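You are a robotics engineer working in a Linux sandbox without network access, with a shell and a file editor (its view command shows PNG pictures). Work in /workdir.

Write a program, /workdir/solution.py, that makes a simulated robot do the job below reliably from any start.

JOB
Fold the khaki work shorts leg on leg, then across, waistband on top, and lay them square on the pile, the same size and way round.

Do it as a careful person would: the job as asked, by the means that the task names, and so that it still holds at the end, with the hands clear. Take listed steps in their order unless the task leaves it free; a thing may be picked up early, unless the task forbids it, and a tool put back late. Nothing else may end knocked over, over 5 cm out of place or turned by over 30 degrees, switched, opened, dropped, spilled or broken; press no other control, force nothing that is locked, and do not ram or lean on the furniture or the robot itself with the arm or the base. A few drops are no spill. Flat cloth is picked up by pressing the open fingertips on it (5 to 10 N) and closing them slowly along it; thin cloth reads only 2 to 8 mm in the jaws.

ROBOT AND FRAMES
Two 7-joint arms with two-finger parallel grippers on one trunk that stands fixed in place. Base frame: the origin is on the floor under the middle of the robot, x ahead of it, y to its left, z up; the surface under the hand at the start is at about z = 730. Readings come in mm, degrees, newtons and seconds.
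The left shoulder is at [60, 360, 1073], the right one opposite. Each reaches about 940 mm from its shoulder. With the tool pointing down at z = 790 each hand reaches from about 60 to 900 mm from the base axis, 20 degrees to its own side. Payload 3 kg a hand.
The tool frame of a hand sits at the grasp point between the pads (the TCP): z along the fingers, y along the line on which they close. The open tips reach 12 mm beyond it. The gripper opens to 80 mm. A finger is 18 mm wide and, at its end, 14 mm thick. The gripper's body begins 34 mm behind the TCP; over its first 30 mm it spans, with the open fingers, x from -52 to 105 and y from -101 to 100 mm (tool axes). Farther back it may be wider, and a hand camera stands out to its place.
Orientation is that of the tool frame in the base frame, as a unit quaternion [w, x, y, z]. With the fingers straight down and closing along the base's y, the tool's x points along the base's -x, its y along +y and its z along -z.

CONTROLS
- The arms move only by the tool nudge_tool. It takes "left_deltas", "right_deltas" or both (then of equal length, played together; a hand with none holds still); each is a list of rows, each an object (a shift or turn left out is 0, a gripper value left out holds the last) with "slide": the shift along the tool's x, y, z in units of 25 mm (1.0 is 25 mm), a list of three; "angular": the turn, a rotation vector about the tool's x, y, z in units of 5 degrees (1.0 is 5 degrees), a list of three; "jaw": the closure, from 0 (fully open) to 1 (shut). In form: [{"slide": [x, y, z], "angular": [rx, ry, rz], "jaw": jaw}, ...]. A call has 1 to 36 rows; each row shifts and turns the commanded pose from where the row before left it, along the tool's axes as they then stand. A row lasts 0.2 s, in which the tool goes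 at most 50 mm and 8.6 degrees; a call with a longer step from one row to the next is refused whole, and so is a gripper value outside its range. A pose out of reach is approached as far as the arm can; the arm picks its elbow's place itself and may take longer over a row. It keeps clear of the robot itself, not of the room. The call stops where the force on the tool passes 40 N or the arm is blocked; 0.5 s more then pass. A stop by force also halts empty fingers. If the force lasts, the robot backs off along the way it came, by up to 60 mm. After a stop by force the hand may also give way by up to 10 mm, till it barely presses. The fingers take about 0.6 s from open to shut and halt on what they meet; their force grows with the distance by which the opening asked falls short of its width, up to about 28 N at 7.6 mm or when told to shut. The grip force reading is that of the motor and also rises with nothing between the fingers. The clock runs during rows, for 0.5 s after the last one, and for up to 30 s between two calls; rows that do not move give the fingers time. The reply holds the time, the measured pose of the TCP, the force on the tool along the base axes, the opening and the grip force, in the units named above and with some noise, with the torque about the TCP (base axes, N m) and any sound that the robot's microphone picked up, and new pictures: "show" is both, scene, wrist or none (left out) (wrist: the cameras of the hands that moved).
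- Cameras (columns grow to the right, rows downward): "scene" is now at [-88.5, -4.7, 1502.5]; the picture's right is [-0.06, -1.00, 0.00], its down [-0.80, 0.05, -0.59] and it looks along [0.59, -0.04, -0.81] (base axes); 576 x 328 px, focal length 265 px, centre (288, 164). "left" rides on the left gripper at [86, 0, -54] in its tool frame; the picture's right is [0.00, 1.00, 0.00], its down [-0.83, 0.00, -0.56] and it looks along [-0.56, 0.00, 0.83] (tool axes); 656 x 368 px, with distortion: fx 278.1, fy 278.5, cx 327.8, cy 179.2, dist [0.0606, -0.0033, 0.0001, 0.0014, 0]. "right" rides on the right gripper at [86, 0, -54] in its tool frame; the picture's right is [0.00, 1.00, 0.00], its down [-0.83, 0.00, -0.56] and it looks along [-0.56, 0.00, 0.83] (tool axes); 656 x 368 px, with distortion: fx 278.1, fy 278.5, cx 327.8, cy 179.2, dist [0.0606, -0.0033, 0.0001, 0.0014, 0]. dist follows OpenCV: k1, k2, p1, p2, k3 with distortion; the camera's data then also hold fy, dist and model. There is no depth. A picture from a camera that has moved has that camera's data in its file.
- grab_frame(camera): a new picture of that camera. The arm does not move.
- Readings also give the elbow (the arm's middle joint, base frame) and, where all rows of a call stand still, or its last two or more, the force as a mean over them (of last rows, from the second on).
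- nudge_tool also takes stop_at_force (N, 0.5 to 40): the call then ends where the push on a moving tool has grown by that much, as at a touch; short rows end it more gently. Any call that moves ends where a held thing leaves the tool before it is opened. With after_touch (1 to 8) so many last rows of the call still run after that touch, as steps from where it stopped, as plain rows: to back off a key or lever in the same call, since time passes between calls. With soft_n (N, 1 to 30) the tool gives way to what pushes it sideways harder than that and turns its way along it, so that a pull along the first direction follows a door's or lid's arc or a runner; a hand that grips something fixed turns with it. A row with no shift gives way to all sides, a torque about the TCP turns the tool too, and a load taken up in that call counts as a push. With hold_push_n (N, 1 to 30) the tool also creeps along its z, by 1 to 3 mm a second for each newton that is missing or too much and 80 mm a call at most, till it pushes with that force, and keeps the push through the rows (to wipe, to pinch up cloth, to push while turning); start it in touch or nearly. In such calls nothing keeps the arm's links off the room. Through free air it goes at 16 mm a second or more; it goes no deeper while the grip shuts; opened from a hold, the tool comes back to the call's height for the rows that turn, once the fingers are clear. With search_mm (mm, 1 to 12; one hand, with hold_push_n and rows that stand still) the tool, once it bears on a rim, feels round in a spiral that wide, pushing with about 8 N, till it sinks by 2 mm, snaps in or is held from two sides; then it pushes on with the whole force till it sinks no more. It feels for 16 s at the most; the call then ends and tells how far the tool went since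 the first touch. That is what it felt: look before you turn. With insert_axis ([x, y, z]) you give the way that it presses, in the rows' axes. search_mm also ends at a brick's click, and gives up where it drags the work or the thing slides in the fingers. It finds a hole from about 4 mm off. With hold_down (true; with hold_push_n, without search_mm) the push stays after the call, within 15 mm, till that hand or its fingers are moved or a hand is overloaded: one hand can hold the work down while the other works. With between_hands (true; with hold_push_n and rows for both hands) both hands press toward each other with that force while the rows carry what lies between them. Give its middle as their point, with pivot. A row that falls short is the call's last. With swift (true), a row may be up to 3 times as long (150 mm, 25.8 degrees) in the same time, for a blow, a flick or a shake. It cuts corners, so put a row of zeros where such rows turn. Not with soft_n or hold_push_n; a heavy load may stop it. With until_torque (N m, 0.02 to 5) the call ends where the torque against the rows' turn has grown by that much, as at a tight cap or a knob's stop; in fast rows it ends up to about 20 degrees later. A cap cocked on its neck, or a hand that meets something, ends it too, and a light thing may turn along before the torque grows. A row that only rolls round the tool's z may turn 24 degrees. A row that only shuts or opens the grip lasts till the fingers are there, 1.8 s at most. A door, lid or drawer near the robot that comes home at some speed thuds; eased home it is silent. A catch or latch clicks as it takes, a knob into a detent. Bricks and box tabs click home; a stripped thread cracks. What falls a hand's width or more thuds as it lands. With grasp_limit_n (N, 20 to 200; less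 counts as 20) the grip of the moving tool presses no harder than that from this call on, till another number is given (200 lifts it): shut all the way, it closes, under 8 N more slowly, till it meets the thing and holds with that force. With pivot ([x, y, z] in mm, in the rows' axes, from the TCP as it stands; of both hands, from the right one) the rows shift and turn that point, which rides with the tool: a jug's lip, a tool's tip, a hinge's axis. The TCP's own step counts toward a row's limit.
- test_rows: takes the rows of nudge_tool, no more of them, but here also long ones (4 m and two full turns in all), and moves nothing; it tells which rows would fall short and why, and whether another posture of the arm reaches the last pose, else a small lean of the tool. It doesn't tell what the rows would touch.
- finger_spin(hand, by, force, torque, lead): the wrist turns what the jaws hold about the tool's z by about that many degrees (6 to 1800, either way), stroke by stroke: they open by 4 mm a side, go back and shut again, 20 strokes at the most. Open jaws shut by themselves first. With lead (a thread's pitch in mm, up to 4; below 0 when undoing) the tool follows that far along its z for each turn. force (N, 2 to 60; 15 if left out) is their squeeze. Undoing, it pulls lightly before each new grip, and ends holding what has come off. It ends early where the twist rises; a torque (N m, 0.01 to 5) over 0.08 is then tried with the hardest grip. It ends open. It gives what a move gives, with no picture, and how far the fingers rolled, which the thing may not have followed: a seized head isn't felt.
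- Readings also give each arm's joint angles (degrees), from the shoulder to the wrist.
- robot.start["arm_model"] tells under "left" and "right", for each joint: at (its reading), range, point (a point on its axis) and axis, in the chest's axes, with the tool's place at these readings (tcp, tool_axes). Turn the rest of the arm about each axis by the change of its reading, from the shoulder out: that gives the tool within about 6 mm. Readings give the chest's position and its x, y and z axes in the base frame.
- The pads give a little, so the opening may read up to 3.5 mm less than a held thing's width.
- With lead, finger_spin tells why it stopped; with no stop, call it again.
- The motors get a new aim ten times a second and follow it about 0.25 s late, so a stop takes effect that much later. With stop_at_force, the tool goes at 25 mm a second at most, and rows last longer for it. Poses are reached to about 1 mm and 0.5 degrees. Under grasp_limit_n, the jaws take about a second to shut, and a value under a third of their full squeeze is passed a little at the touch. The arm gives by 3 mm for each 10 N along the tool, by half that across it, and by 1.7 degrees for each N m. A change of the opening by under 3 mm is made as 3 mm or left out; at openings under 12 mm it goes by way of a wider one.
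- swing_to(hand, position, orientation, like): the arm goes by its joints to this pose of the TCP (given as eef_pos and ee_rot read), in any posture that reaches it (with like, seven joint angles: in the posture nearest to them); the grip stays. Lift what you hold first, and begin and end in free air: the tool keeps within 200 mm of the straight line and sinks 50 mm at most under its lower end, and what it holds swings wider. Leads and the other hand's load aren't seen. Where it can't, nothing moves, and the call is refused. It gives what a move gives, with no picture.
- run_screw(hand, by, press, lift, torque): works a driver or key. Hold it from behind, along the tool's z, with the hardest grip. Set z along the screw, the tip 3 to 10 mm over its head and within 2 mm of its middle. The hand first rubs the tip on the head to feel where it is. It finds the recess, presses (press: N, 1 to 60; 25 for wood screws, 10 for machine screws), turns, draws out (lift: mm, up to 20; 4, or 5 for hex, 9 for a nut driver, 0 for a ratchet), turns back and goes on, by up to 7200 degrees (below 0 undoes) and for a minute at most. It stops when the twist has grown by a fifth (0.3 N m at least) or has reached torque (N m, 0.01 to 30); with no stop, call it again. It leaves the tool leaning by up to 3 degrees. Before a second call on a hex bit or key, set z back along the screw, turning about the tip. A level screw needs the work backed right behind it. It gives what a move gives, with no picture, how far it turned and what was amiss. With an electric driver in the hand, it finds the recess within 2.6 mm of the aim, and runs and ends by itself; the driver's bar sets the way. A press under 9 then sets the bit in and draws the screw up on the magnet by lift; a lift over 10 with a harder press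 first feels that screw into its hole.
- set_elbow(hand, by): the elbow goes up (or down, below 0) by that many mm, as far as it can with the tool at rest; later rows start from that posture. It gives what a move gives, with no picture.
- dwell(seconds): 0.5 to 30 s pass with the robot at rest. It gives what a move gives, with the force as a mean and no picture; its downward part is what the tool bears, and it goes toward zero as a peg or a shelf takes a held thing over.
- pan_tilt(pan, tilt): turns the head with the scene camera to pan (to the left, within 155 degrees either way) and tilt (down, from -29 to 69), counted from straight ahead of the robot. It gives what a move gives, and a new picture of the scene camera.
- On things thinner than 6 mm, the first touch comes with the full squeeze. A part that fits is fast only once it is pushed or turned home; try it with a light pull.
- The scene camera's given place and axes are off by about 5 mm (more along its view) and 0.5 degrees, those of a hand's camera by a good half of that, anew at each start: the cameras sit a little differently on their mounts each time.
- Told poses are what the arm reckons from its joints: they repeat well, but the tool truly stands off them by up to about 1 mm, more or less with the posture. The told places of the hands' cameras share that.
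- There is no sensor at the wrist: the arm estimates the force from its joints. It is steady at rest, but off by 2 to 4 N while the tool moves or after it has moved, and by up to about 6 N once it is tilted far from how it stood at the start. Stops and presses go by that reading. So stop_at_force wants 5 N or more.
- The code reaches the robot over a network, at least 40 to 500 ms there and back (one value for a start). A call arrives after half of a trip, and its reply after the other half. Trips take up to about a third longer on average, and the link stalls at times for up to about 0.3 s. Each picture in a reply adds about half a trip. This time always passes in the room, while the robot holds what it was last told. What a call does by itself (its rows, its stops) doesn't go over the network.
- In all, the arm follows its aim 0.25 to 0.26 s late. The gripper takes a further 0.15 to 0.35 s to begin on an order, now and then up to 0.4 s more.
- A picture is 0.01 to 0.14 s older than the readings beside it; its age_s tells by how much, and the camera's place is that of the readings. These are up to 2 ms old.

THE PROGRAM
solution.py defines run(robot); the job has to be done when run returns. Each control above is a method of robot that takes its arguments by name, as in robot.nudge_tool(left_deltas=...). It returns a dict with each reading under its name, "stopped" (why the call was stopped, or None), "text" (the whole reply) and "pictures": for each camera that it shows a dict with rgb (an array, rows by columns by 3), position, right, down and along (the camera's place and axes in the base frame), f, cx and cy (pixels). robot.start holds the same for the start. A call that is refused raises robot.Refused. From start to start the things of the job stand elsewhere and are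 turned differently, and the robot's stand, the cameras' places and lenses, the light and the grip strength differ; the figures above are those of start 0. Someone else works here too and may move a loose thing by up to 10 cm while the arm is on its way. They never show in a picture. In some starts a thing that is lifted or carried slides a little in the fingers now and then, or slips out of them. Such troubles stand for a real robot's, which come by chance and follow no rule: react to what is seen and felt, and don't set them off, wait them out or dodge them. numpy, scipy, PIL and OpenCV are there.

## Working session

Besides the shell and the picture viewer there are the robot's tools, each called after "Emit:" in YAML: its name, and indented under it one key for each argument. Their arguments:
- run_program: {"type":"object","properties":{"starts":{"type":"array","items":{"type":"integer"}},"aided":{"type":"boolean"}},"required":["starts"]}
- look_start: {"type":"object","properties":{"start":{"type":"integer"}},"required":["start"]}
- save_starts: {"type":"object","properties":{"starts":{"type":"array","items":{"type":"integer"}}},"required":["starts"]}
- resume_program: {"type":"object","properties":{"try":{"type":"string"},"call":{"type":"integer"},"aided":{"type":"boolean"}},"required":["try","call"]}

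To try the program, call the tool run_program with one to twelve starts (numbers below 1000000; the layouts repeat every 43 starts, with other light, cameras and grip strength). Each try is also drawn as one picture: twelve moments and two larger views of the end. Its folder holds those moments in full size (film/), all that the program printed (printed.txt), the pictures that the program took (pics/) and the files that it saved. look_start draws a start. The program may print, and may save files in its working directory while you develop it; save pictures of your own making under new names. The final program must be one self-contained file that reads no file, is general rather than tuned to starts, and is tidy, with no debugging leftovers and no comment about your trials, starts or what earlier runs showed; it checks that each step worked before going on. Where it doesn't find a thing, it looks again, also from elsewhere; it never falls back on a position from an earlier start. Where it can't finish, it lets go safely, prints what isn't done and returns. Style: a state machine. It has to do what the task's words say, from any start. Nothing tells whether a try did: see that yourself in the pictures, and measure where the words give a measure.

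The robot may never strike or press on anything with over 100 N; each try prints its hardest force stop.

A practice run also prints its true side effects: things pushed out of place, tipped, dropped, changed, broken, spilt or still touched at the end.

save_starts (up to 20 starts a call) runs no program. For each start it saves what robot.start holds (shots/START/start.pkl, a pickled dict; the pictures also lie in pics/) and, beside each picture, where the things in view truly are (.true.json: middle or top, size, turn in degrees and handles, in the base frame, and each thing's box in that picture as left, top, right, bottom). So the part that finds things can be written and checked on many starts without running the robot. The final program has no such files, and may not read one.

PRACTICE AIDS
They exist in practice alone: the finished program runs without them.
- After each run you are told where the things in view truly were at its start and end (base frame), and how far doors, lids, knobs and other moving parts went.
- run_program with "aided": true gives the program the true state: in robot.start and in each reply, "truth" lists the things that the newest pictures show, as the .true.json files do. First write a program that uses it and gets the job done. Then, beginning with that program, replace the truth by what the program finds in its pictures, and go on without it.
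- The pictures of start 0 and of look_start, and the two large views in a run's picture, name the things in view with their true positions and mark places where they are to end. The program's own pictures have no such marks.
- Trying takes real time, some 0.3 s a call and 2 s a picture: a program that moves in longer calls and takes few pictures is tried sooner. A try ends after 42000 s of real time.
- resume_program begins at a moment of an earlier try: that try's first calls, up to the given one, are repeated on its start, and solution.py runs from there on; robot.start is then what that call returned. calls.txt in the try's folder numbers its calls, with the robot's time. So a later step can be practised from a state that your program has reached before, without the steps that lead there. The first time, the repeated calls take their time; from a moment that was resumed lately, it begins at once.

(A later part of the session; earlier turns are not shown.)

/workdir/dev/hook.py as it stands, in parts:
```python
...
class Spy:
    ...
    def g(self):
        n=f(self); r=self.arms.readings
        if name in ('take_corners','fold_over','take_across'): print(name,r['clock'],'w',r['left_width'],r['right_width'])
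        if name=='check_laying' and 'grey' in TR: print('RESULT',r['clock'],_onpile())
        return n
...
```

```bash
cd /workdir; cat shots/3/pics/*scene.true.json | head -c 5000; echo; for d in $(ls -d runs/026* ); do echo $d; cat $d/printed.txt; done
```

```text
{"time_s": 0.0, "things": [{"name": "khaki work shorts", "centre": [533.0, -80.0, 733.0], "corners": [[279.0, 224.0, 737.0], [312.0, -409.0, 736.0], [785.0, -265.0, 737.0], [763.0, 127.0, 741.0]], "top_z": 748.0, "own_corners": [[279.0, 224.0, 737.0], [312.0, -409.0, 736.0], [785.0, -265.0, 737.0], [763.0, 127.0, 741.0]], "lies_open": 1.0, "neck": [775.0, -67.0, 732.0], "box": [222, 122, 366, 211]}, {"name": "folded grey shorts", "centre": [584.0, -673.0, 754.0], "size": [317.0, 278.0, 16.0], "yaw": -93.0, "tilt": 0, "foot_top_z": [746.0, 762.0], "box": [361, 123, 431, 161]}, {"name": "folded blue shorts", "centre": [575.0, -669.0, 738.0], "size": [317.0, 278.0, 16.0], "yaw": -96.0, "tilt": 0, "foot_top_z": [727.0, 748.0], "box": [360, 124, 427, 162]}]}
runs/026_start3
   PILE (577, -643) -3.5 sh 0.94 err (-7, 30) -0.5
   LEFT_HEM (774, -64) 3.1 sh 1.00 err (0, 3) moved (1, -11)
   LEFT_WAIST (760, -58) 2.8 sh 0.79 err (1, -3) moved (-13, -5)
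take_corners 36.4 w 3.1 2.5
   taut (679, 216, 847) (251, 225, 899) plan (731, 76) 11.0
   RIGHT_WAIST (764, 88) 8.4 sh 0.33 err (3, -3) moved (34, 13)
   RIGHT_HEM (741, 96) 14.7 sh 1.00 err (2, 0) moved (40, -6)
fold_over 47.9 w 3.1 2.5
   taut (699, 257, 847) (227, 227, 899) plan (757, 118) 14.7
   RIGHT_WAIST (767, 173) 20.4 sh 0.40 err (36, 48) moved (45, 64)
   RIGHT_HEM (752, 139) 14.3 sh 1.00 err (1, 0) moved (4, 25)
fold_over 54.0 w 3.1 2.5
   PILE (582, -671) -3.7 sh 0.99 err (-2, 2) -0.7
   PILE (549, -553) -3.8 sh 0.99 err (-2, 1) 0.2
   HALVED_SHORTS (752, 135) 14.1 sh 0.91 TRUE yaw 13.5 at (752, 132) wl-wr (14, 19, 11) hl-hr (31, 12, 12) neck (1, 0, 735) top 761
take_across 107.4 w 7.4 8.5
RESULT 128.0 a -135..131 n -146..167 size 313x266 top 822 C [(-135, 144, 797), (-124, -131, 784), (52, -146, 764), (108, 167, 770)] hl,hr,wr,wl [(-68, -130, 774), (52, -146, 764), (100, -32, 765), (131, -9, 778)] neck (105, 160, 765)
   FULL_PILE (584, -665) 0.3 sh 0.65 err (-5, 2) 1.3
runs/026_start5
   PILE (550, -518) -6.5 sh 0.98 err (-11, 10) -0.5
   LEFT_HEM (860, 94) 3.1 sh 0.95 err (3, 0) moved (6, -1)
   LEFT_WAIST (841, 107) 3.3 sh 0.79 err (-3, -1) moved (-14, 11)
take_corners 34.5 w 6.2 3.3
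   taut (770, 352, 847) (347, 366, 899) plan (820, 211) 10.4
   RIGHT_WAIST (845, 217) 6.2 sh 0.39 err (-6, -1) moved (22, 6)
   RIGHT_HEM (830, 218) 12.7 sh 1.00 err (2, -8) moved (31, -11)
fold_over 43.7 w 3.5 3.3
   taut (783, 387, 847) (317, 365, 899) plan (837, 247) 14.0
   ! 44.7 ['right hand out of reach, approached as far as the arm can: row 1 (row 1: the arm would meet the other arm; short by 14.0 mm and 0.0 degrees)']
EXC Trouble('the left hand did not get to [783. 387. 847.]') [('g', 646), ('fold_over', 486), ('move', 254)]
```

```bash
cd /workdir; cat > dev/layouts.py <<'EOF'
import json,glob,math,numpy as np
def layouts():
    out=[]
    for s in range(20):
        T=json.load(open(glob.glob(f'/workdir/shots/{s}/pics/*scene.true.json')[0]))['things']
        k=[t for t in T if 'khaki' in t['name']][0]; g=[t for t in T if 'grey' in t['name']]
        hl,hr,wr,wl=[np.array(c[:2]) for c in k['own_corners']]
        n=hl-hr; yaw=math.degrees(math.atan2(n[1],n[0]))-90
        out.append((s,(wl+wr)/2,yaw,hl,hr,wr,wl,(np.array(g[0]['centre'][:2]),g[0]['yaw']+90) if g else None))
    return out
if __name__=='__main__':
    for s,o,yaw,hl,hr,wr,wl,p in layouts(): print(s,o.round(),round(yaw,1),'hl',hl,'hr',hr,'wr',wr,'pile',p)
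EOF
python3 dev/layouts.py; cat runs/017_start13/printed.txt | head -50; cat dev/e7.py | head -120
```

```text
0 [774. -19.] 3.0 hl [279. 274.] hr [ 312. -359.] wr [ 785. -215.] pile (array([ 455., -535.]), 1.0)
1 [776. 110.] 7.9 hl [258. 360.] hr [ 345. -268.] wr [804. -84.] pile (array([ 472., -564.]), 0.0)
2 [774.  31.] 3.0 hl [279. 324.] hr [ 312. -309.] wr [ 785. -165.] pile (array([ 580., -552.]), -9.0)
3 [774. -69.] 3.0 hl [279. 224.] hr [ 312. -409.] wr [ 785. -265.] pile (array([ 584., -673.]), -3.0)
4 [774. -19.] 3.0 hl [279. 274.] hr [ 312. -359.] wr [ 785. -215.] pile (array([ 560., -548.]), -1.0)
5 [858.  96.] 3.4 hl [361. 385.] hr [ 399. -248.] wr [ 870. -100.] pile (array([ 561., -528.]), -6.0)
6 [824. -19.] 3.0 hl [329. 274.] hr [ 362. -359.] wr [ 835. -215.] pile None
7 [774.  31.] 3.0 hl [279. 324.] hr [ 312. -309.] wr [ 785. -165.] pile (array([ 563., -534.]), -4.0)
8 [774.  81.] 3.0 hl [279. 374.] hr [ 312. -259.] wr [ 785. -115.] pile (array([ 592., -495.]), -21.0)
9 [764. 128.] 0.6 hl [282. 442.] hr [ 289. -192.] wr [767. -68.] pile None
10 [818.  78.] 2.4 hl [326. 375.] hr [ 353. -258.] wr [ 827. -118.] pile (array([ 568., -570.]), -10.0)
11 [824.  81.] 3.0 hl [329. 374.] hr [ 362. -259.] wr [ 835. -115.] pile (array([ 648., -508.]), 2.0)
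12 [774.  31.] 3.0 hl [279. 324.] hr [ 312. -309.] wr [ 785. -165.] pile (array([ 480., -546.]), -11.0)
13 [769. 136.] 4.5 hl [266. 416.] hr [ 316. -216.] wr [785. -60.] pile (array([ 552., -502.]), 16.0)
14 [816.  74.] 3.2 hl [320. 366.] hr [ 355. -268.] wr [ 827. -122.] pile (array([ 481., -522.]), -13.0)
15 [774. -69.] 3.0 hl [279. 224.] hr [ 312. -409.] wr [ 785. -265.] pile (array([ 586., -595.]), 2.0)
16 [824. 131.] 3.0 hl [329. 424.] hr [ 362. -209.] wr [835. -65.] pile (array([ 548., -415.]), 17.0)
17 [774.  31.] 3.0 hl [279. 324.] hr [ 312. -309.] wr [ 785. -165.] pile (array([ 588., -574.]), -22.0)
18 [774.  31.] 3.0 hl [279. 324.] hr [ 312. -309.] wr [ 785. -165.] pile (array([ 541., -542.]), 24.0)
19 [774.  31.] 3.0 hl [279. 324.] hr [ 312. -309.] wr [ 785. -165.] pile (array([ 556., -546.]), 2.0)
variant 1
arc t 23.2 stop None | l [748.8, 154.5, 861.1] F[-1.6, 0.0, -0.3] w2.9 g15.7 | r [296.3, 116.4, 919.8] F[0.5, 2.1, -0.9] w3.2 g8.6
arc t 25.9 stop None | l [759.4, 33.0, 834.6] F[-2.3, -0.8, -1.1] w2.9 g15.6 | r [314.1, -87.5, 877.1] F[0.3, 2.3, 1.0] w3.5 g8.5
arc t 27.6 stop None | l [763.8, -13.9, 787.8] F[-0.8, 0.2, 0.3] w2.9 g16.9 | r [322.1, -163.1, 803.3] F[-0.8, 0.8, 0.5] w3.5 g8.5
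arc t 28.9 stop None | l [761.5, -19.7, 760.4] F[-1.9, -0.9, 1.7] w2.9 g16.0 | r [324.1, -172.1, 759.4] F[1.5, -0.4, 0.2] w3.5 g7.7
   T {'name': 'khaki work shorts', 'centre': [537.0, -7.0, 736.0], 'corners': [[294.0, 79.0, 732.0], [324.0, -204.0, 732.0], [785.0, -36.0, 734.0], [766.0, 146.0, 742.0]], 'top_z': 758.0, 'own_corners': [[316.0, -179.0, 747.0], [324.0, -204.0, 732.0], [785.0, -36.0, 734.0], [768.0, -36.0, 757.0]], 'lies_open': 0.51, 'neck': [765.0, 143.0, 752.0]}

def run(robot):
    b=Bot(robot); v=variant('e7a'); yaw=16
    a=np.array([math.cos(math.radians(yaw)),math.sin(math.radians(yaw))]); n=np.array([-a[1],a[0]]); O=np.array([358,-309.])
    if v==0:
        P=O+125*a-200*n; R=tool(yaw+90)
        b.to('right',[*P,850],R); b.to('right',[*P,795])
        b.jaws(['right'],[0]*12,hold_push_n=5); b.log('touch')
        b.to('right',b.cmd['right'][0]-np.r_[n*90,0],step=6,hold_push_n=5,show='wrist'); b.log('drag')
    else:
        P=O+(145*a-283*n if v==1 else 120*a-225*n); R=tool(yaw)
        b.to('right',[*P,850],R)
        b.pinch({'right':(P,R)},60 if v==1 else 80,z0=790,show='wrist')
        b.to('right',[*(P-10*n),795],step=8); b.log('lift')
        b.to('right',[*(P-(100 if v==1 else 60)*n),790],step=10,show='wrist'); b.log('drag')
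        b.jaws(['right'],[0.0,0.0],show='wrist')
    b.by('right',[0,0,80])
    b.line({'right':([620,-480,1130],tool(0,-15,0))},show='both'); b.truth()
```

View /workdir/start0/pics/000_scene.png

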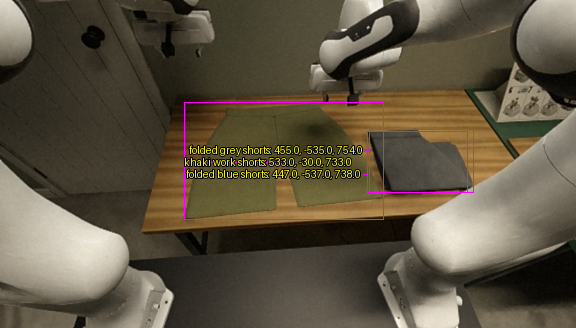

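```bash
cd /workdir; ls runs/017_start13 runs/017_start13/*; cat runs/017_start13/calls.txt | cut -c1-150; for f in 5 6 8 9; do echo "== e$f"; cat dev/e$f.py; done; cat dev/lib.py
```

```text
runs/017_start13/calls.txt
runs/017_start13/film.png
runs/017_start13/printed.txt
runs/017_start13/solution.py

runs/017_start13:
calls.txt
film
film.png
pics
printed.txt
solution.py

runs/017_start13/film:
00_12s.png
01_12s.png
02_19s.png
03_19s.png
04_26s.png
05_26s.png
06_32s.png
07_32s.png
08_40s.png
09_40s.png
10_40s.png
11_40s.png

runs/017_start13/pics:
010_left.json
010_left.png
010_right.json
010_right.png
012_left.json
012_left.png
012_right.json
012_right.png
013_left.json
013_left.png
013_right.json
013_right.png
015_left.json
015_left.png
015_right.json
015_right.png
016_left.json
016_left.png
016_right.json
016_right.png
021_left.json
021_left.png
021_right.json
021_right.png
021_scene.json
021_scene.png
1 2.5 s nudge_tool
2 5.9 s nudge_tool
3 7.4 s nudge_tool
4 9.0 s nudge_tool
5 11.6 s nudge_tool
6 19.3 s nudge_tool
7 23.2 s nudge_tool
8 25.9 s nudge_tool
9 27.6 s nudge_tool
10 28.9 s nudge_tool
11 31.5 s nudge_tool
12 32.8 s nudge_tool
13 34.5 s nudge_tool
14 39.7 s nudge_tool
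== e5

def run(robot):
    b=Bot(robot); yaw=7
    RR=tool(yaw+90); R=np.array([504,-20])
    b.line({'right':([*R,850],RR),'left':([560,330,900],tool(-90+180,50,-90))}) if 0 else b.line({'right':([*R,850],RR)})
    b.pinch({'right':(R,RR)},80,z0=760,show='wrist')
    def go(p,RR,**kw): b.line({'right':(p,RR)},step=25,**kw); b.log('go')
    go([*R,800],RR,show='both'); go([*R,920],RR,show='both'); go([*R,1080],RR,show='both'); b.truth()
    a=np.array([math.cos(math.radians(16)),math.sin(math.radians(16))]); n=np.array([-a[1],a[0]])
    E=np.array([552,-502])-a*(139-29)+n*25; RR=tool(16+90)
    go([*(E+a*290),1080],RR,show='both')
    go([*(E+a*230),1032],RR,show='both'); go([*(E+a*130),932],RR,show='both'); go([*E,806],RR,show='both')
    b.jaws(['right'],[0.0,0.0],show='wrist')
    go([*E,900],RR,show='wrist')
    b.line({'right':([620,-520,1130],tool(0,-15,0))},show='both'); b.truth()
== e6

def run(robot):
    b=Bot(robot); yaw=7
    RL=tool(yaw-90,15,yaw-90); RR=tool(yaw+90)
    L=np.array([492,84]); R=np.array([517,-118]); span=np.linalg.norm(L-R)
    b.line({'left':([*L,850],RL),'right':([*R,850],RR)})
    b.pinch({'left':(L,RL),'right':(R,RR)},80,z0=760,show='wrist')
    b.line({'left':([*L,1080],RL),'right':([*R,1080],RR)},step=25,show='wrist'); b.log('up')
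    yaw=16; a=np.array([math.cos(math.radians(yaw)),math.sin(math.radians(yaw))]); n=np.array([-a[1],a[0]])
    E=np.array([552,-502])-a*(139-29)+n*(158-32+90)
    def go(dx,z,**kw):
        b.line({'left':([*(E+a*dx),z],tool(yaw-90,35,yaw-90)),'right':([*(E+a*dx-n*span),z],tool(yaw+90))},step=25,**kw); b.log('go')
    go(270,1080,show='both'); go(230,1032); go(130,932,show='both'); go(0,806,show='both')
    b.jaws(HANDS,[0.0,0.0])
    go(0,900)
    b.line({'left':([560,330,1000],tool()),'right':([620,-480,1130],tool(0,-15,0))},show='both'); b.truth()
== e8

def run(robot):
    b=Bot(robot)
    def piles():
        b.pic('scene'); T={t['name']:t for t in b.last['truth'] if 'folded' in t['name']}
        print('   ',[(k[7:11],t['centre'],t['yaw'],t['tilt']) for k,t in T.items()]); return T
    T=piles(); g=T['folded grey shorts']; c=np.array(g['centre'][:2]); yaw=g['yaw']+90
    R=tool(yaw+90)
    b.to('right',[*c,850],R); b.to('right',[*c,781])
    b.jaws(['right'],[0]*10,hold_push_n=6); b.log('touch')
    b.to('right',b.cmd['right'][0]+[-10,40,0],step=6,hold_push_n=6); b.log('drag'); piles()
    b.jaws(['right'],[0]*6,hold_push_n=15); b.log('touch')
    b.to('right',b.cmd['right'][0]+[-10,40,0],step=6,hold_push_n=15); b.log('drag'); piles()
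    b.by('right',[0,0,80]); T=piles()
    g=T['folded blue shorts']; c=np.array(g['centre'][:2]); yaw=g['yaw']+90
    a=np.array([math.cos(math.radians(yaw)),math.sin(math.radians(yaw))]); n=np.array([-a[1],a[0]])
    P=c-n*190-a*20; R=tool(yaw+90,15,yaw+90)
    b.to('right',[*P,850],R); b.to('right',[*P,749],show='wrist'); b.log('side')
    for k in range(1,4):
        b.to('right',[*(P+n*k*30),749],step=8); b.log('push'); piles()
    b.to('right',[*(P+n*70),749],show='wrist'); b.by('right',[0,0,110]); T=piles()
    g=T['folded blue shorts']; c=np.array(g['centre'][:2]); yaw=g['yaw']+90
    a=np.array([math.cos(math.radians(yaw)),math.sin(math.radians(yaw))]); n=np.array([-a[1],a[0]])
    P=c+n*185; R=tool(yaw+90,30,yaw-90)
    b.to('right',[*P,860],R); b.to('right',[*P,750],show='wrist'); b.log('side')
    for k in range(1,4):
        b.to('right',[*(P-n*k*45),750],step=8); b.log('push'); piles()
    b.to('right',[*(P-n*115),750],show='wrist'); b.by('right',[0,0,110],show='both'); T=piles()
== e9

def run(robot):
    b=Bot(robot); yaw=5; v=variant('e9'); beta0=[25,35][v%2]
    RL=tool(yaw-90,15,yaw-90); RR=tool(yaw+90)
    L=np.array([492,97]); R=np.array([510,-110]); span=np.linalg.norm(L-R)
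    b.line({'left':([*L,850],RL),'right':([*R,850],RR)})
    b.pinch({'left':(L,RL),'right':(R,RR)},80,z0=760)
    b.line({'left':([*L,1080],RL),'right':([*R,1080],RR)},step=25); b.log('up')
    psi=16; a=np.array([math.cos(math.radians(psi)),math.sin(math.radians(psi)),0]); n=np.array([-a[1],a[0],0])
    E=np.array([552,-502,0])-a*(139-29)+n*(158-30)
    def at(k,up=0):
        beta=beta0*min(1,k/170); P=rotv([0,0,1],psi+beta)@rotv([1,0,0],-beta)
        p=E+P[:,0]*k+[0,0,804+k+up]
        return {'left':(p,P@tool(-90,35,-90)),'right':(p-P[:,1]*span,P@tool(90))}
    k0=249*math.cos(math.radians(beta0))+32*math.sin(math.radians(beta0))
    follow(b,[at(k0+10,20)],step=25,show='both'); b.log('over')
    follow(b,[at(k0-20),at(170)],step=20,show='both'); b.log('170')
    follow(b,[at(k) for k in (140,110,85)],step=20,show='both'); b.log('85')
    follow(b,[at(k) for k in (60,40,20,0)],step=20,show='both'); b.log('0')
    b.jaws(HANDS,[0.0,0.0])
    follow(b,[at(0,100)])
    b.line({'left':([560,330,1000],tool()),'right':view_pose([552,-520,780],360,90+psi)},show='both'); print(b.shorts())
import math, pickle, time
import numpy as np, cv2
from scipy.spatial.transform import Rotation as Rot

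def quat_to_mat(q):
    return Rot.from_quat([q[1],q[2],q[3],q[0]]).as_matrix()
def mat_to_quat(R):
    q=Rot.from_matrix(R).as_quat(); return [float(q[3]),float(q[0]),float(q[1]),float(q[2])]
def rotv(axis,deg):
    a=np.array(axis,float); return Rot.from_rotvec(a/np.linalg.norm(a)*math.radians(deg)).as_matrix()
DOWN=np.diag([-1.,1.,-1.])
def tool(yaw=0,lean=0,toward=0):
    """fingers down, turned by yaw about z, tips leaning out by lean toward the compass direction"""
    t=math.radians(toward)
    return rotv([math.sin(t),-math.cos(t),0],lean)@rotv([0,0,1],yaw)@DOWN
HANDS=('left','right')
class Bot:
    def __init__(s,robot):
        s.r=robot; s.last=robot.start; s.jaw={}; s.cmd={}
        for h in HANDS:
            s.sync(h); s.jaw[h]=0.0 if s.last[h+'_width']>70 else (1.0 if s.last[h+'_width']<15 else 1-s.last[h+'_width']/80)
    def pose(s,h): return np.array(s.last[h+'_eef_pos'],float),quat_to_mat(s.last[h+'_ee_rot'])
    def sync(s,h): s.cmd[h]=s.pose(h)
    def log(s,tag):
        l=s.last
        print(tag,'t',l['clock'],'stop',l['stopped'],'|',' | '.join(f"{h[0]} {l[h+'_eef_pos']} F{l[h+'_force']} w{l[h+'_width']} g{l[h+'_finger_force']}" for h in HANDS))
    def truth(s):
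        for t in s.last.get('truth',[]) if isinstance(s.last.get('truth'),list) else [s.last.get('truth')]: print('   T',t)
    def rows(s,h,path):
        p,R=s.cmd[h]; out=[]
        for q,Q,j in path:
            out.append(dict(slide=[float(v) for v in R.T@(q-p)/25],angular=[float(v) for v in Rot.from_matrix(R.T@Q).as_rotvec(degrees=True)/5],jaw=float(j)))
            p,R=q,Q
        return out
    def play(s,paths,**kw):
        n=max(len(v) for v in paths.values())
        paths={h:v+[v[-1]]*(n-len(v)) for h,v in paths.items()}
        show=kw.pop('show',None)
        k=math.ceil(n/36); size=math.ceil(n/k)
        for i in range(0,n,size):
            args={h+'_deltas':s.rows(h,v[i:i+size]) for h,v in paths.items()}
            if show and i+size>=n: args['show']=show
            s.last=s.r.nudge_tool(**args,**kw)
            for h,v in paths.items():
                e=v[min(i+size,n)-1]; s.jaw[h]=e[2]
                s.sync(h)
                d=np.linalg.norm(s.cmd[h][0]-e[0])
                if d>12 and not kw:
                    print('  short',h,round(d,1),s.last['text']); raise RuntimeError('short')
            if s.last['stopped']: break
        return s.last
    def line(s,goals,step=40,turn=7,jaw=None,**kw):
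        n=1
        goals={h:(np.array(g[0],float) if g[0] is not None else s.cmd[h][0],g[1] if g[1] is not None else s.cmd[h][1]) for h,g in goals.items()}
        for h,(q,Q) in goals.items():
            p,R=s.cmd[h]
            n=max(n,math.ceil(np.linalg.norm(q-p)/step),math.ceil(math.degrees(Rot.from_matrix(R.T@Q).magnitude())/turn))
        paths={}
        for h,(q,Q) in goals.items():
            p,R=s.cmd[h]; w=Rot.from_matrix(R.T@Q).as_rotvec()
            paths[h]=[(p+(q-p)*i/n,R@Rot.from_rotvec(w*i/n).as_matrix(),s.jaw[h] if jaw is None else jaw) for i in range(1,n+1)]
        return s.play(paths,**kw)
    def to(s,h,p=None,R=None,**kw): return s.line({h:(p,R)},**kw)
    def by(s,h,d,**kw): return s.line({h:(s.cmd[h][0]+np.array(d,float),None)},**kw)
    def jaws(s,hands,seq,**kw):
        return s.play({h:[(*s.cmd[h],j) for j in seq] for h in hands},**kw)
    def pic(s,cam):
        s.last=s.r.grab_frame(camera=cam); return s.last['pictures'][cam]

    def shorts(s):
        return [t for t in s.last['truth'] if 'khaki' in t['name']][0]
    def pinch(s,targets,opening,push=7,n=5,z0=752,show=None):
        j0=1-opening/80
        s.line({h:([t[0][0],t[0][1],z0+35],t[1]) for h,t in targets.items()},jaw=j0)
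        s.line({h:([t[0][0],t[0][1],z0],t[1]) for h,t in targets.items()})
        kw={'show':show} if show else {}
        s.jaws(list(targets),[j0]*10,hold_push_n=push,**kw); s.log('touch')
        s.jaws(list(targets),list(np.linspace(j0,1,n+1)[1:])+[1],hold_push_n=push,**kw); s.log('pinch')
        if s.last['stopped']: s.jaws(list(targets),[1,1]); s.log('shut')
def variant(name):
    import os
    for i in range(100):
        try: os.mkdir(f'/tmp/var_{name}_{i}'); print('variant',i); return i
        except FileExistsError: pass
def unit(v): v=np.array(v,float); return v/np.linalg.norm(v)
def dense(keys,step=30,turn=6):
    """keys: list of dicts hand->(p,R); returns hand->list of (p,R) evenly cut"""
    out={h:[] for h in keys[0]}
    for a,b in zip(keys,keys[1:]):
        n=1
        for h in a:
            n=max(n,math.ceil(np.linalg.norm(np.array(b[h][0])-a[h][0])/step),math.ceil(math.degrees(Rot.from_matrix(a[h][1].T@b[h][1]).magnitude())/turn))
        for h in a:
            w=Rot.from_matrix(a[h][1].T@b[h][1]).as_rotvec()
            out[h]+=[(np.array(a[h][0])+(np.array(b[h][0])-a[h][0])*i/n,a[h][1]@Rot.from_rotvec(w*i/n).as_matrix()) for i in range(1,n+1)]
    return out
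def follow(b,keys,step=30,turn=6,**kw):
    d=dense([{h:b.cmd[h] for h in keys[0]}]+keys,step,turn)
    return b.play({h:[(p,R,b.jaw[h]) for p,R in v] for h,v in d.items()},**kw)
def survey(b,x,y,h='right'):
    b.line({'left':([560,380,1050],tool()),'right':([560,-380,1050],tool())},show='scene')
    b.line({h:([x+60,y,1130],tool(0,-25,0))},show='wrist'); b.truth()
def view_pose(target,dist,yaw,tilt=6):
    """pose from which the hand camera sees target from about straight above"""
    R=tool(yaw,34-tilt,yaw+180); cam=np.array([target[0],target[1],target[2]+dist])
    return cam-R@np.array([86,0,-54.]),R
def inspect(b,c,dist=360):
    b.line({'left':([560,420,1000],tool()),'right':view_pose([c[0],c[1]-20,740],dist,90)},show='both')
    print('   T',b.shorts())
```

```bash
cd /workdir; sed -n '/^def run/,$p' runs/017_start13/solution.py; for r in 016_start13 018_start13 014_start3 015_start3; do echo == $r; cat runs/$r/printed.txt | cut -c1-420; done;  sed -n '/^def run/,$p' runs/015_start3/solution.py
```

```text
def run(robot):
    b=Bot(robot); v=variant('e3b')
    hl,hr,wr,wl=[np.array(c[:2]) for c in [[266.0, 416.0], [316.0, -216.0], [785.0, -60.0], [753.0, 332.0]]]
    a=unit((hl+hr)/2-(wl+wr)/2); n=unit(hl-hr); yaw=math.degrees(math.atan2(n[1],n[0]))-90
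    al=40; out=n*math.cos(math.radians(al))+a*math.sin(math.radians(al))
    W=wl+a*22; H=hl-out*12
    out1=-n*math.cos(math.radians(al))+a*math.sin(math.radians(al))
    W1=wr+a*22+n*42; H1=hr-out1*22+n*26
    hw,hh,st,tip=[(110,170,0,0),(110,170,8,20),(90,130,8,0)][v]
    keys=[]
    for t in np.linspace(0,1,13)[1:]:
        c=(1-math.cos(math.pi*t))/2; s=math.sin(math.pi*t); y=yaw+al*(1-2*c); e=st*min(1,4*t)*(1 if t<0.99 else 0.5)
        T=rotv([*a,0],-tip*c)
        keys.append({'left':(np.r_[W+(W1-W)*c-a*e/2,748+12*t+hw*s],tool(yaw,15,yaw)),'right':(np.r_[H+(H1-H)*c+a*e/2,748+12*t+hh*s],T@tool(y,15*(1-c),y))})
    for k in (keys[:6],keys[6:9],keys[9:11],keys[11:]):
        follow(b,k,show='wrist'); b.log('arc')
    b.jaws(['left','right'],[0.0,0.0])
    b.line({'left':(b.cmd['left'][0]+[25,-15,50],None),'right':(b.cmd['right'][0]+np.r_[out1*25,50],None)})
    b.to('right',[450,-200,900]); inspect(b,(540,-20))
== 016_start13
variant 0
arc t 23.9 stop None | l [745.3, 154.8, 861.1] F[-1.2, -1.0, 0.1] w2.9 g16.2 | r [299.7, 116.6, 920.1] F[1.6, 1.1, -1.1] w3.2 g8.6
arc t 26.5 stop None | l [754.8, 31.5, 834.2] F[-2.1, -0.7, 0.0] w2.9 g16.1 | r [319.5, -87.7, 877.5] F[-0.5, 0.9, 0.7] w3.5 g8.5
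arc t 28.0 stop None | l [759.1, -14.4, 788.0] F[-0.8, 0.6, 0.1] w2.9 g16.2 | r [325.7, -161.7, 803.4] F[-0.6, 0.4, 0.1] w3.5 g8.4
arc t 29.1 stop None | l [760.0, -19.9, 761.4] F[-1.4, -1.1, 1.2] w2.9 g16.6 | r [327.4, -172.3, 760.9] F[-1.4, 0.5, 1.7] w3.5 g8.0
   T {'name': 'khaki work shorts', 'centre': [536.0, -9.0, 736.0], 'corners': [[294.0, 79.0, 732.0], [324.0, -204.0, 733.0], [786.0, -37.0, 734.0], [765.0, 146.0, 743.0]], 'top_z': 773.0, 'own_corners': [[326.0, -184.0, 757.0], [324.0, -204.0, 733.0], [786.0, -37.0, 734.0], [767.0, -38.0, 759.0]], 'lies_open': 0.51, 'neck': [764.0, 144.0, 752.0]}
== 018_start13
variant 2
arc t 23.8 stop None | l [749.1, 155.9, 841.3] F[-2.0, 0.5, 0.8] w2.9 g16.1 | r [295.9, 116.5, 879.9] F[0.6, 1.5, -0.9] w3.2 g8.6
arc t 27.1 stop None | l [758.8, 31.3, 819.6] F[-2.7, -0.1, -0.1] w2.9 g16.0 | r [314.5, -87.3, 849.6] F[-0.2, 1.7, 0.4] w3.5 g8.6
arc t 28.8 stop None | l [763.1, -14.4, 782.5] F[-3.2, -0.8, -0.4] w2.9 g17.4 | r [321.2, -163.0, 792.1] F[2.9, 0.0, -0.2] w3.5 g9.0
arc t 30.6 stop None | l [761.9, -19.7, 760.0] F[-0.8, -0.9, -0.9] w2.9 g16.5 | r [325.1, -172.3, 760.5] F[1.3, 1.5, 2.1] w3.5 g8.2
   T {'name': 'khaki work shorts', 'centre': [536.0, -8.0, 736.0], 'corners': [[295.0, 78.0, 732.0], [324.0, -204.0, 732.0], [785.0, -36.0, 734.0], [763.0, 148.0, 739.0]], 'top_z': 769.0, 'own_corners': [[328.0, -167.0, 761.0], [324.0, -204.0, 732.0], [785.0, -36.0, 734.0], [769.0, -36.0, 755.0]], 'lies_open': 0.51, 'neck': [762.0, 148.0, 749.0]}
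== 014_start3
    [('grey', [584.0, -673.0, 754.0], -93.0, 0), ('blue', [575.0, -669.0, 738.0], -96.0, 0)]
touch t 7.5 stop None | l [549.8, 137.2, 977.1] F[-0.5, -0.1, 0.1] w79.9 g0.1 | r [583.1, -673.0, 772.9] F[-1.7, 1.3, 6.5] w79.9 g0.0
drag t 9.7 stop None | l [549.8, 137.2, 977.1] F[-0.4, 0.0, 0.0] w79.9 g0.0 | r [573.8, -634.7, 772.4] F[-0.6, -6.2, 8.2] w79.9 g0.1
    [('grey', [583.0, -661.0, 753.0], -94.0, 0), ('blue', [575.0, -659.0, 738.0], -96.0, 0)]
touch t 12.0 stop None | l [549.6, 137.3, 977.2] F[-0.5, -0.1, -0.2] w79.9 g0.0 | r [573.8, -634.6, 771.9] F[-3.2, -4.4, 14.3] w79.9 g0.1
drag t 14.1 stop None | l [549.8, 137.2, 977.1] F[-0.2, -0.3, -0.1] w79.9 g0.0 | r [565.2, -595.3, 772.3] F[0.9, -6.6, 12.6] w79.7 g0.1
    [('grey', [579.0, -627.0, 753.0], -93.0, 0), ('blue', [570.0, -627.0, 738.0], -96.0, 0)]
  short right 7.6 clock: 15.6
left_eef_pos: [550.2, 136.9, 976.9]
left_ee_rot: [0.001, 0.001, 1.0, 0.001]
left_force: [0.3, -0.8, 0.0]
left_wrist_torque: [0.05, 0.04, -0.06]
left_width: 79.9
left_finger_force: 0.2
left_joint angles: [19.8, 5.1, 4.8, 127.1, -0.7, 47.8, 24.9]
left_elbow: [160.9, 316.0, 1380.0]
right_eef_pos: [563.4, -593.5, 845.1]
right_ee_rot: [0.001, -0.688, 0.725, 0.0]
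right_force: [0.4, -0.2, -0.4]
right_wrist_torque: [-0.02, 0.11, 0.01]
right_width: 79.9
right_finger_force: 0.1
right_joint angles: [-21.5, 21.9, -3.2, 126.4, 2.4, 31.8, -113.5]
right_elbow: [239.1, -435.9, 1335.1]
right joints allow a turn about the tool's z of: [270.0, -140.0]
chest position: [0.2, -0.4, 1073.1]
chest axes: [[1.0, 0.0, -0.0002], [0.0, 1.0, 0.0002], [0.0002, -0.0002, 1.0]]
head pan, tilt: [-5.6, 52.9]
Traceback (most recent call last):
  File "solution.py", line 116, in run
    b.by('right',[0,0,80]); T=piles()
    ~~~~^^^^^^^^^^^^^^^^^^
  File "solution.py", line 64, in by
    def by(s,h,d,**kw): return s.line({h:(s.cmd[h][0]+np.array(d,float),None)},**kw)
                               ~~~~~~^^^^^^^^^^^^^^^^^^^^^^^^^^^^^^^^^^^^^^^^^^^^^^^
  File "solution.py", line 62, in line
    return s.play(paths,**kw)
           ~~~~~~^^^^^^^^^^^^
  File "solution.py", line 49, in play
    print('  short',h,round(d,1),s.last['text']); raise RuntimeError('short')
                                                  ^^^^^^^^^^^^^^^^^^^^^^^^^^^
RuntimeError: short
== 015_start3
    [('grey', [584.0, -673.0, 754.0], -93.0, 0), ('blue', [575.0, -669.0, 738.0], -96.0, 0)]
touch t 8.4 stop None | l [549.9, 137.2, 977.1] F[0.7, 0.3, 0.7] w79.9 g0.1 | r [584.2, -672.1, 773.1] F[-0.9, 1.7, 6.5] w79.9 g0.2
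drag t 10.6 stop None | l [549.9, 137.1, 977.0] F[0.8, 0.2, 0.7] w79.9 g0.0 | r [574.8, -633.1, 772.6] F[2.1, -5.5, 5.3] w79.7 g0.0
    [('grey', [583.0, -658.0, 753.0], -93.0, 0), ('blue', [574.0, -657.0, 738.0], -96.0, 0)]
touch t 12.8 stop None | l [549.6, 137.4, 977.2] F[0.8, 0.1, 0.8] w79.9 g0.0 | r [574.8, -632.6, 771.9] F[-2.5, -4.0, 15.6] w79.9 g0.2
drag t 14.9 stop None | l [549.7, 137.3, 977.1] F[1.0, 0.1, 0.6] w79.9 g0.0 | r [566.7, -594.3, 772.2] F[1.9, -7.6, 15.5] w79.9 g0.1
    [('grey', [576.0, -622.0, 753.0], -93.0, 0), ('blue', [567.0, -621.0, 738.0], -95.0, 0)]
    [('grey', [576.0, -622.0, 754.0], -93.0, 0), ('blue', [567.0, -621.0, 738.0], -95.0, 0)]
side t 21.6 stop None | l [549.9, 137.0, 977.0] F[0.4, -0.4, -0.4] w79.9 g0.1 | r [529.8, -808.2, 749.4] F[0.4, 0.8, -1.5] w79.9 g0.0
push t 23.2 stop None | l [549.9, 137.0, 977.0] F[0.5, -0.2, -0.4] w79.9 g0.0 | r [532.7, -779.5, 749.5] F[-0.1, -2.5, -1.2] w79.9 g0.1
    [('grey', [576.0, -620.0, 754.0], -93.0, 0), ('blue', [567.0, -620.0, 738.0], -95.0, 0)]
push t 25.2 stop None | l [549.9, 136.9, 977.0] F[0.6, -0.5, -0.3] w79.9 g0.0 | r [536.2, -748.6, 749.2] F[0.4, -3.1, -0.3] w79.9 g0.0
    [('grey', [575.0, -590.0, 754.0], -91.0, 0), ('blue', [567.0, -592.0, 738.0], -94.0, 0)]
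push t 27.1 stop None | l [549.9, 137.0, 977.0] F[0.7, -0.3, -0.3] w79.9 g0.1 | r [538.8, -718.4, 749.1] F[0.0, -2.8, -0.9] w79.9 g0.1
    [('grey', [574.0, -560.0, 754.0], -90.0, 0), ('blue', [566.0, -564.0, 738.0], -92.0, 0)]
    [('grey', [574.0, -560.0, 754.0], -90.0, 0), ('blue', [566.0, -564.0, 738.0], -92.0, 0)]
side t 34.5 stop None | l [549.8, 136.7, 977.1] F[0.3, 0.1, -0.5] w79.9 g0.1 | r [571.9, -380.1, 749.8] F[-1.6, 0.4, 1.8] w79.9 g0.0
push t 36.5 stop None | l [549.9, 136.8, 977.0] F[0.5, 0.1, -0.3] w79.9 g0.2 | r [571.3, -423.2, 750.8] F[-1.8, 4.0, 3.0] w79.9 g0.0
    [('blue', [568.0, -599.0, 738.0], -91.0, 0), ('grey', [576.0, -595.0, 754.0], -89.0, 0)]
push t 38.8 stop None | l [550.0, 136.8, 977.0] F[0.6, 0.1, -0.4] w79.9 g0.0 | r [569.4, -468.7, 751.1] F[0.0, 5.0, 3.8] w79.9 g0.1
    [('blue', [566.0, -645.0, 738.0], -91.0, 0), ('grey', [574.0, -640.0, 754.0], -89.0, 0)]
push t 41.1 stop None | l [549.9, 136.8, 977.0] F[0.6, 0.1, -0.2] w79.9 g0.1 | r [567.4, -514.7, 750.9] F[-1.4, 4.5, 4.9] w79.9 g0.1
    [('blue', [564.0, -691.0, 738.0], -91.0, 0), ('grey', [572.0, -686.0, 754.0], -89.0, 0)]
    [('grey', [572.0, -686.0, 754.0], -89.0, 0), ('blue', [564.0, -691.0, 738.0], -91.0, 0)]
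def run(robot):
    b=Bot(robot)
    def piles():
        b.pic('scene'); T={t['name']:t for t in b.last['truth'] if 'folded' in t['name']}
        print('   ',[(k[7:11],t['centre'],t['yaw'],t['tilt']) for k,t in T.items()]); return T
    T=piles(); g=T['folded grey shorts']; c=np.array(g['centre'][:2]); yaw=g['yaw']+90
    R=tool(yaw+90)
    b.to('right',[*c,850],R); b.to('right',[*c,781])
    b.jaws(['right'],[0]*10,hold_push_n=6); b.log('touch')
    b.to('right',b.cmd['right'][0]+[-10,40,0],step=6,hold_push_n=6); b.log('drag'); piles()
    b.jaws(['right'],[0]*6,hold_push_n=15); b.log('touch')
    b.to('right',b.cmd['right'][0]+[-10,40,0],step=6,hold_push_n=15); b.log('drag'); piles()
    b.by('right',[0,0,80]); T=piles()
    g=T['folded blue shorts']; c=np.array(g['centre'][:2]); yaw=g['yaw']+90
    a=np.array([math.cos(math.radians(yaw)),math.sin(math.radians(yaw))]); n=np.array([-a[1],a[0]])
    P=c-n*190-a*20; R=tool(yaw+90,15,yaw+90)
    b.to('right',[*P,850],R); b.to('right',[*P,749],show='wrist'); b.log('side')
    for k in range(1,4):
        b.to('right',[*(P+n*k*30),749],step=8); b.log('push'); piles()
    b.to('right',[*(P+n*70),749],show='wrist'); b.by('right',[0,0,110]); T=piles()
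    g=T['folded blue shorts']; c=np.array(g['centre'][:2]); yaw=g['yaw']+90
    a=np.array([math.cos(math.radians(yaw)),math.sin(math.radians(yaw))]); n=np.array([-a[1],a[0]])
    P=c+n*185; R=tool(yaw+90,30,yaw-90)
    b.to('right',[*P,860],R); b.to('right',[*P,750],show='wrist'); b.log('side')
    for k in range(1,4):
        b.to('right',[*(P-n*k*45),750],step=8); b.log('push'); piles()
    b.to('right',[*(P-n*115),750],show='wrist'); b.by('right',[0,0,110],show='both'); T=piles()
```

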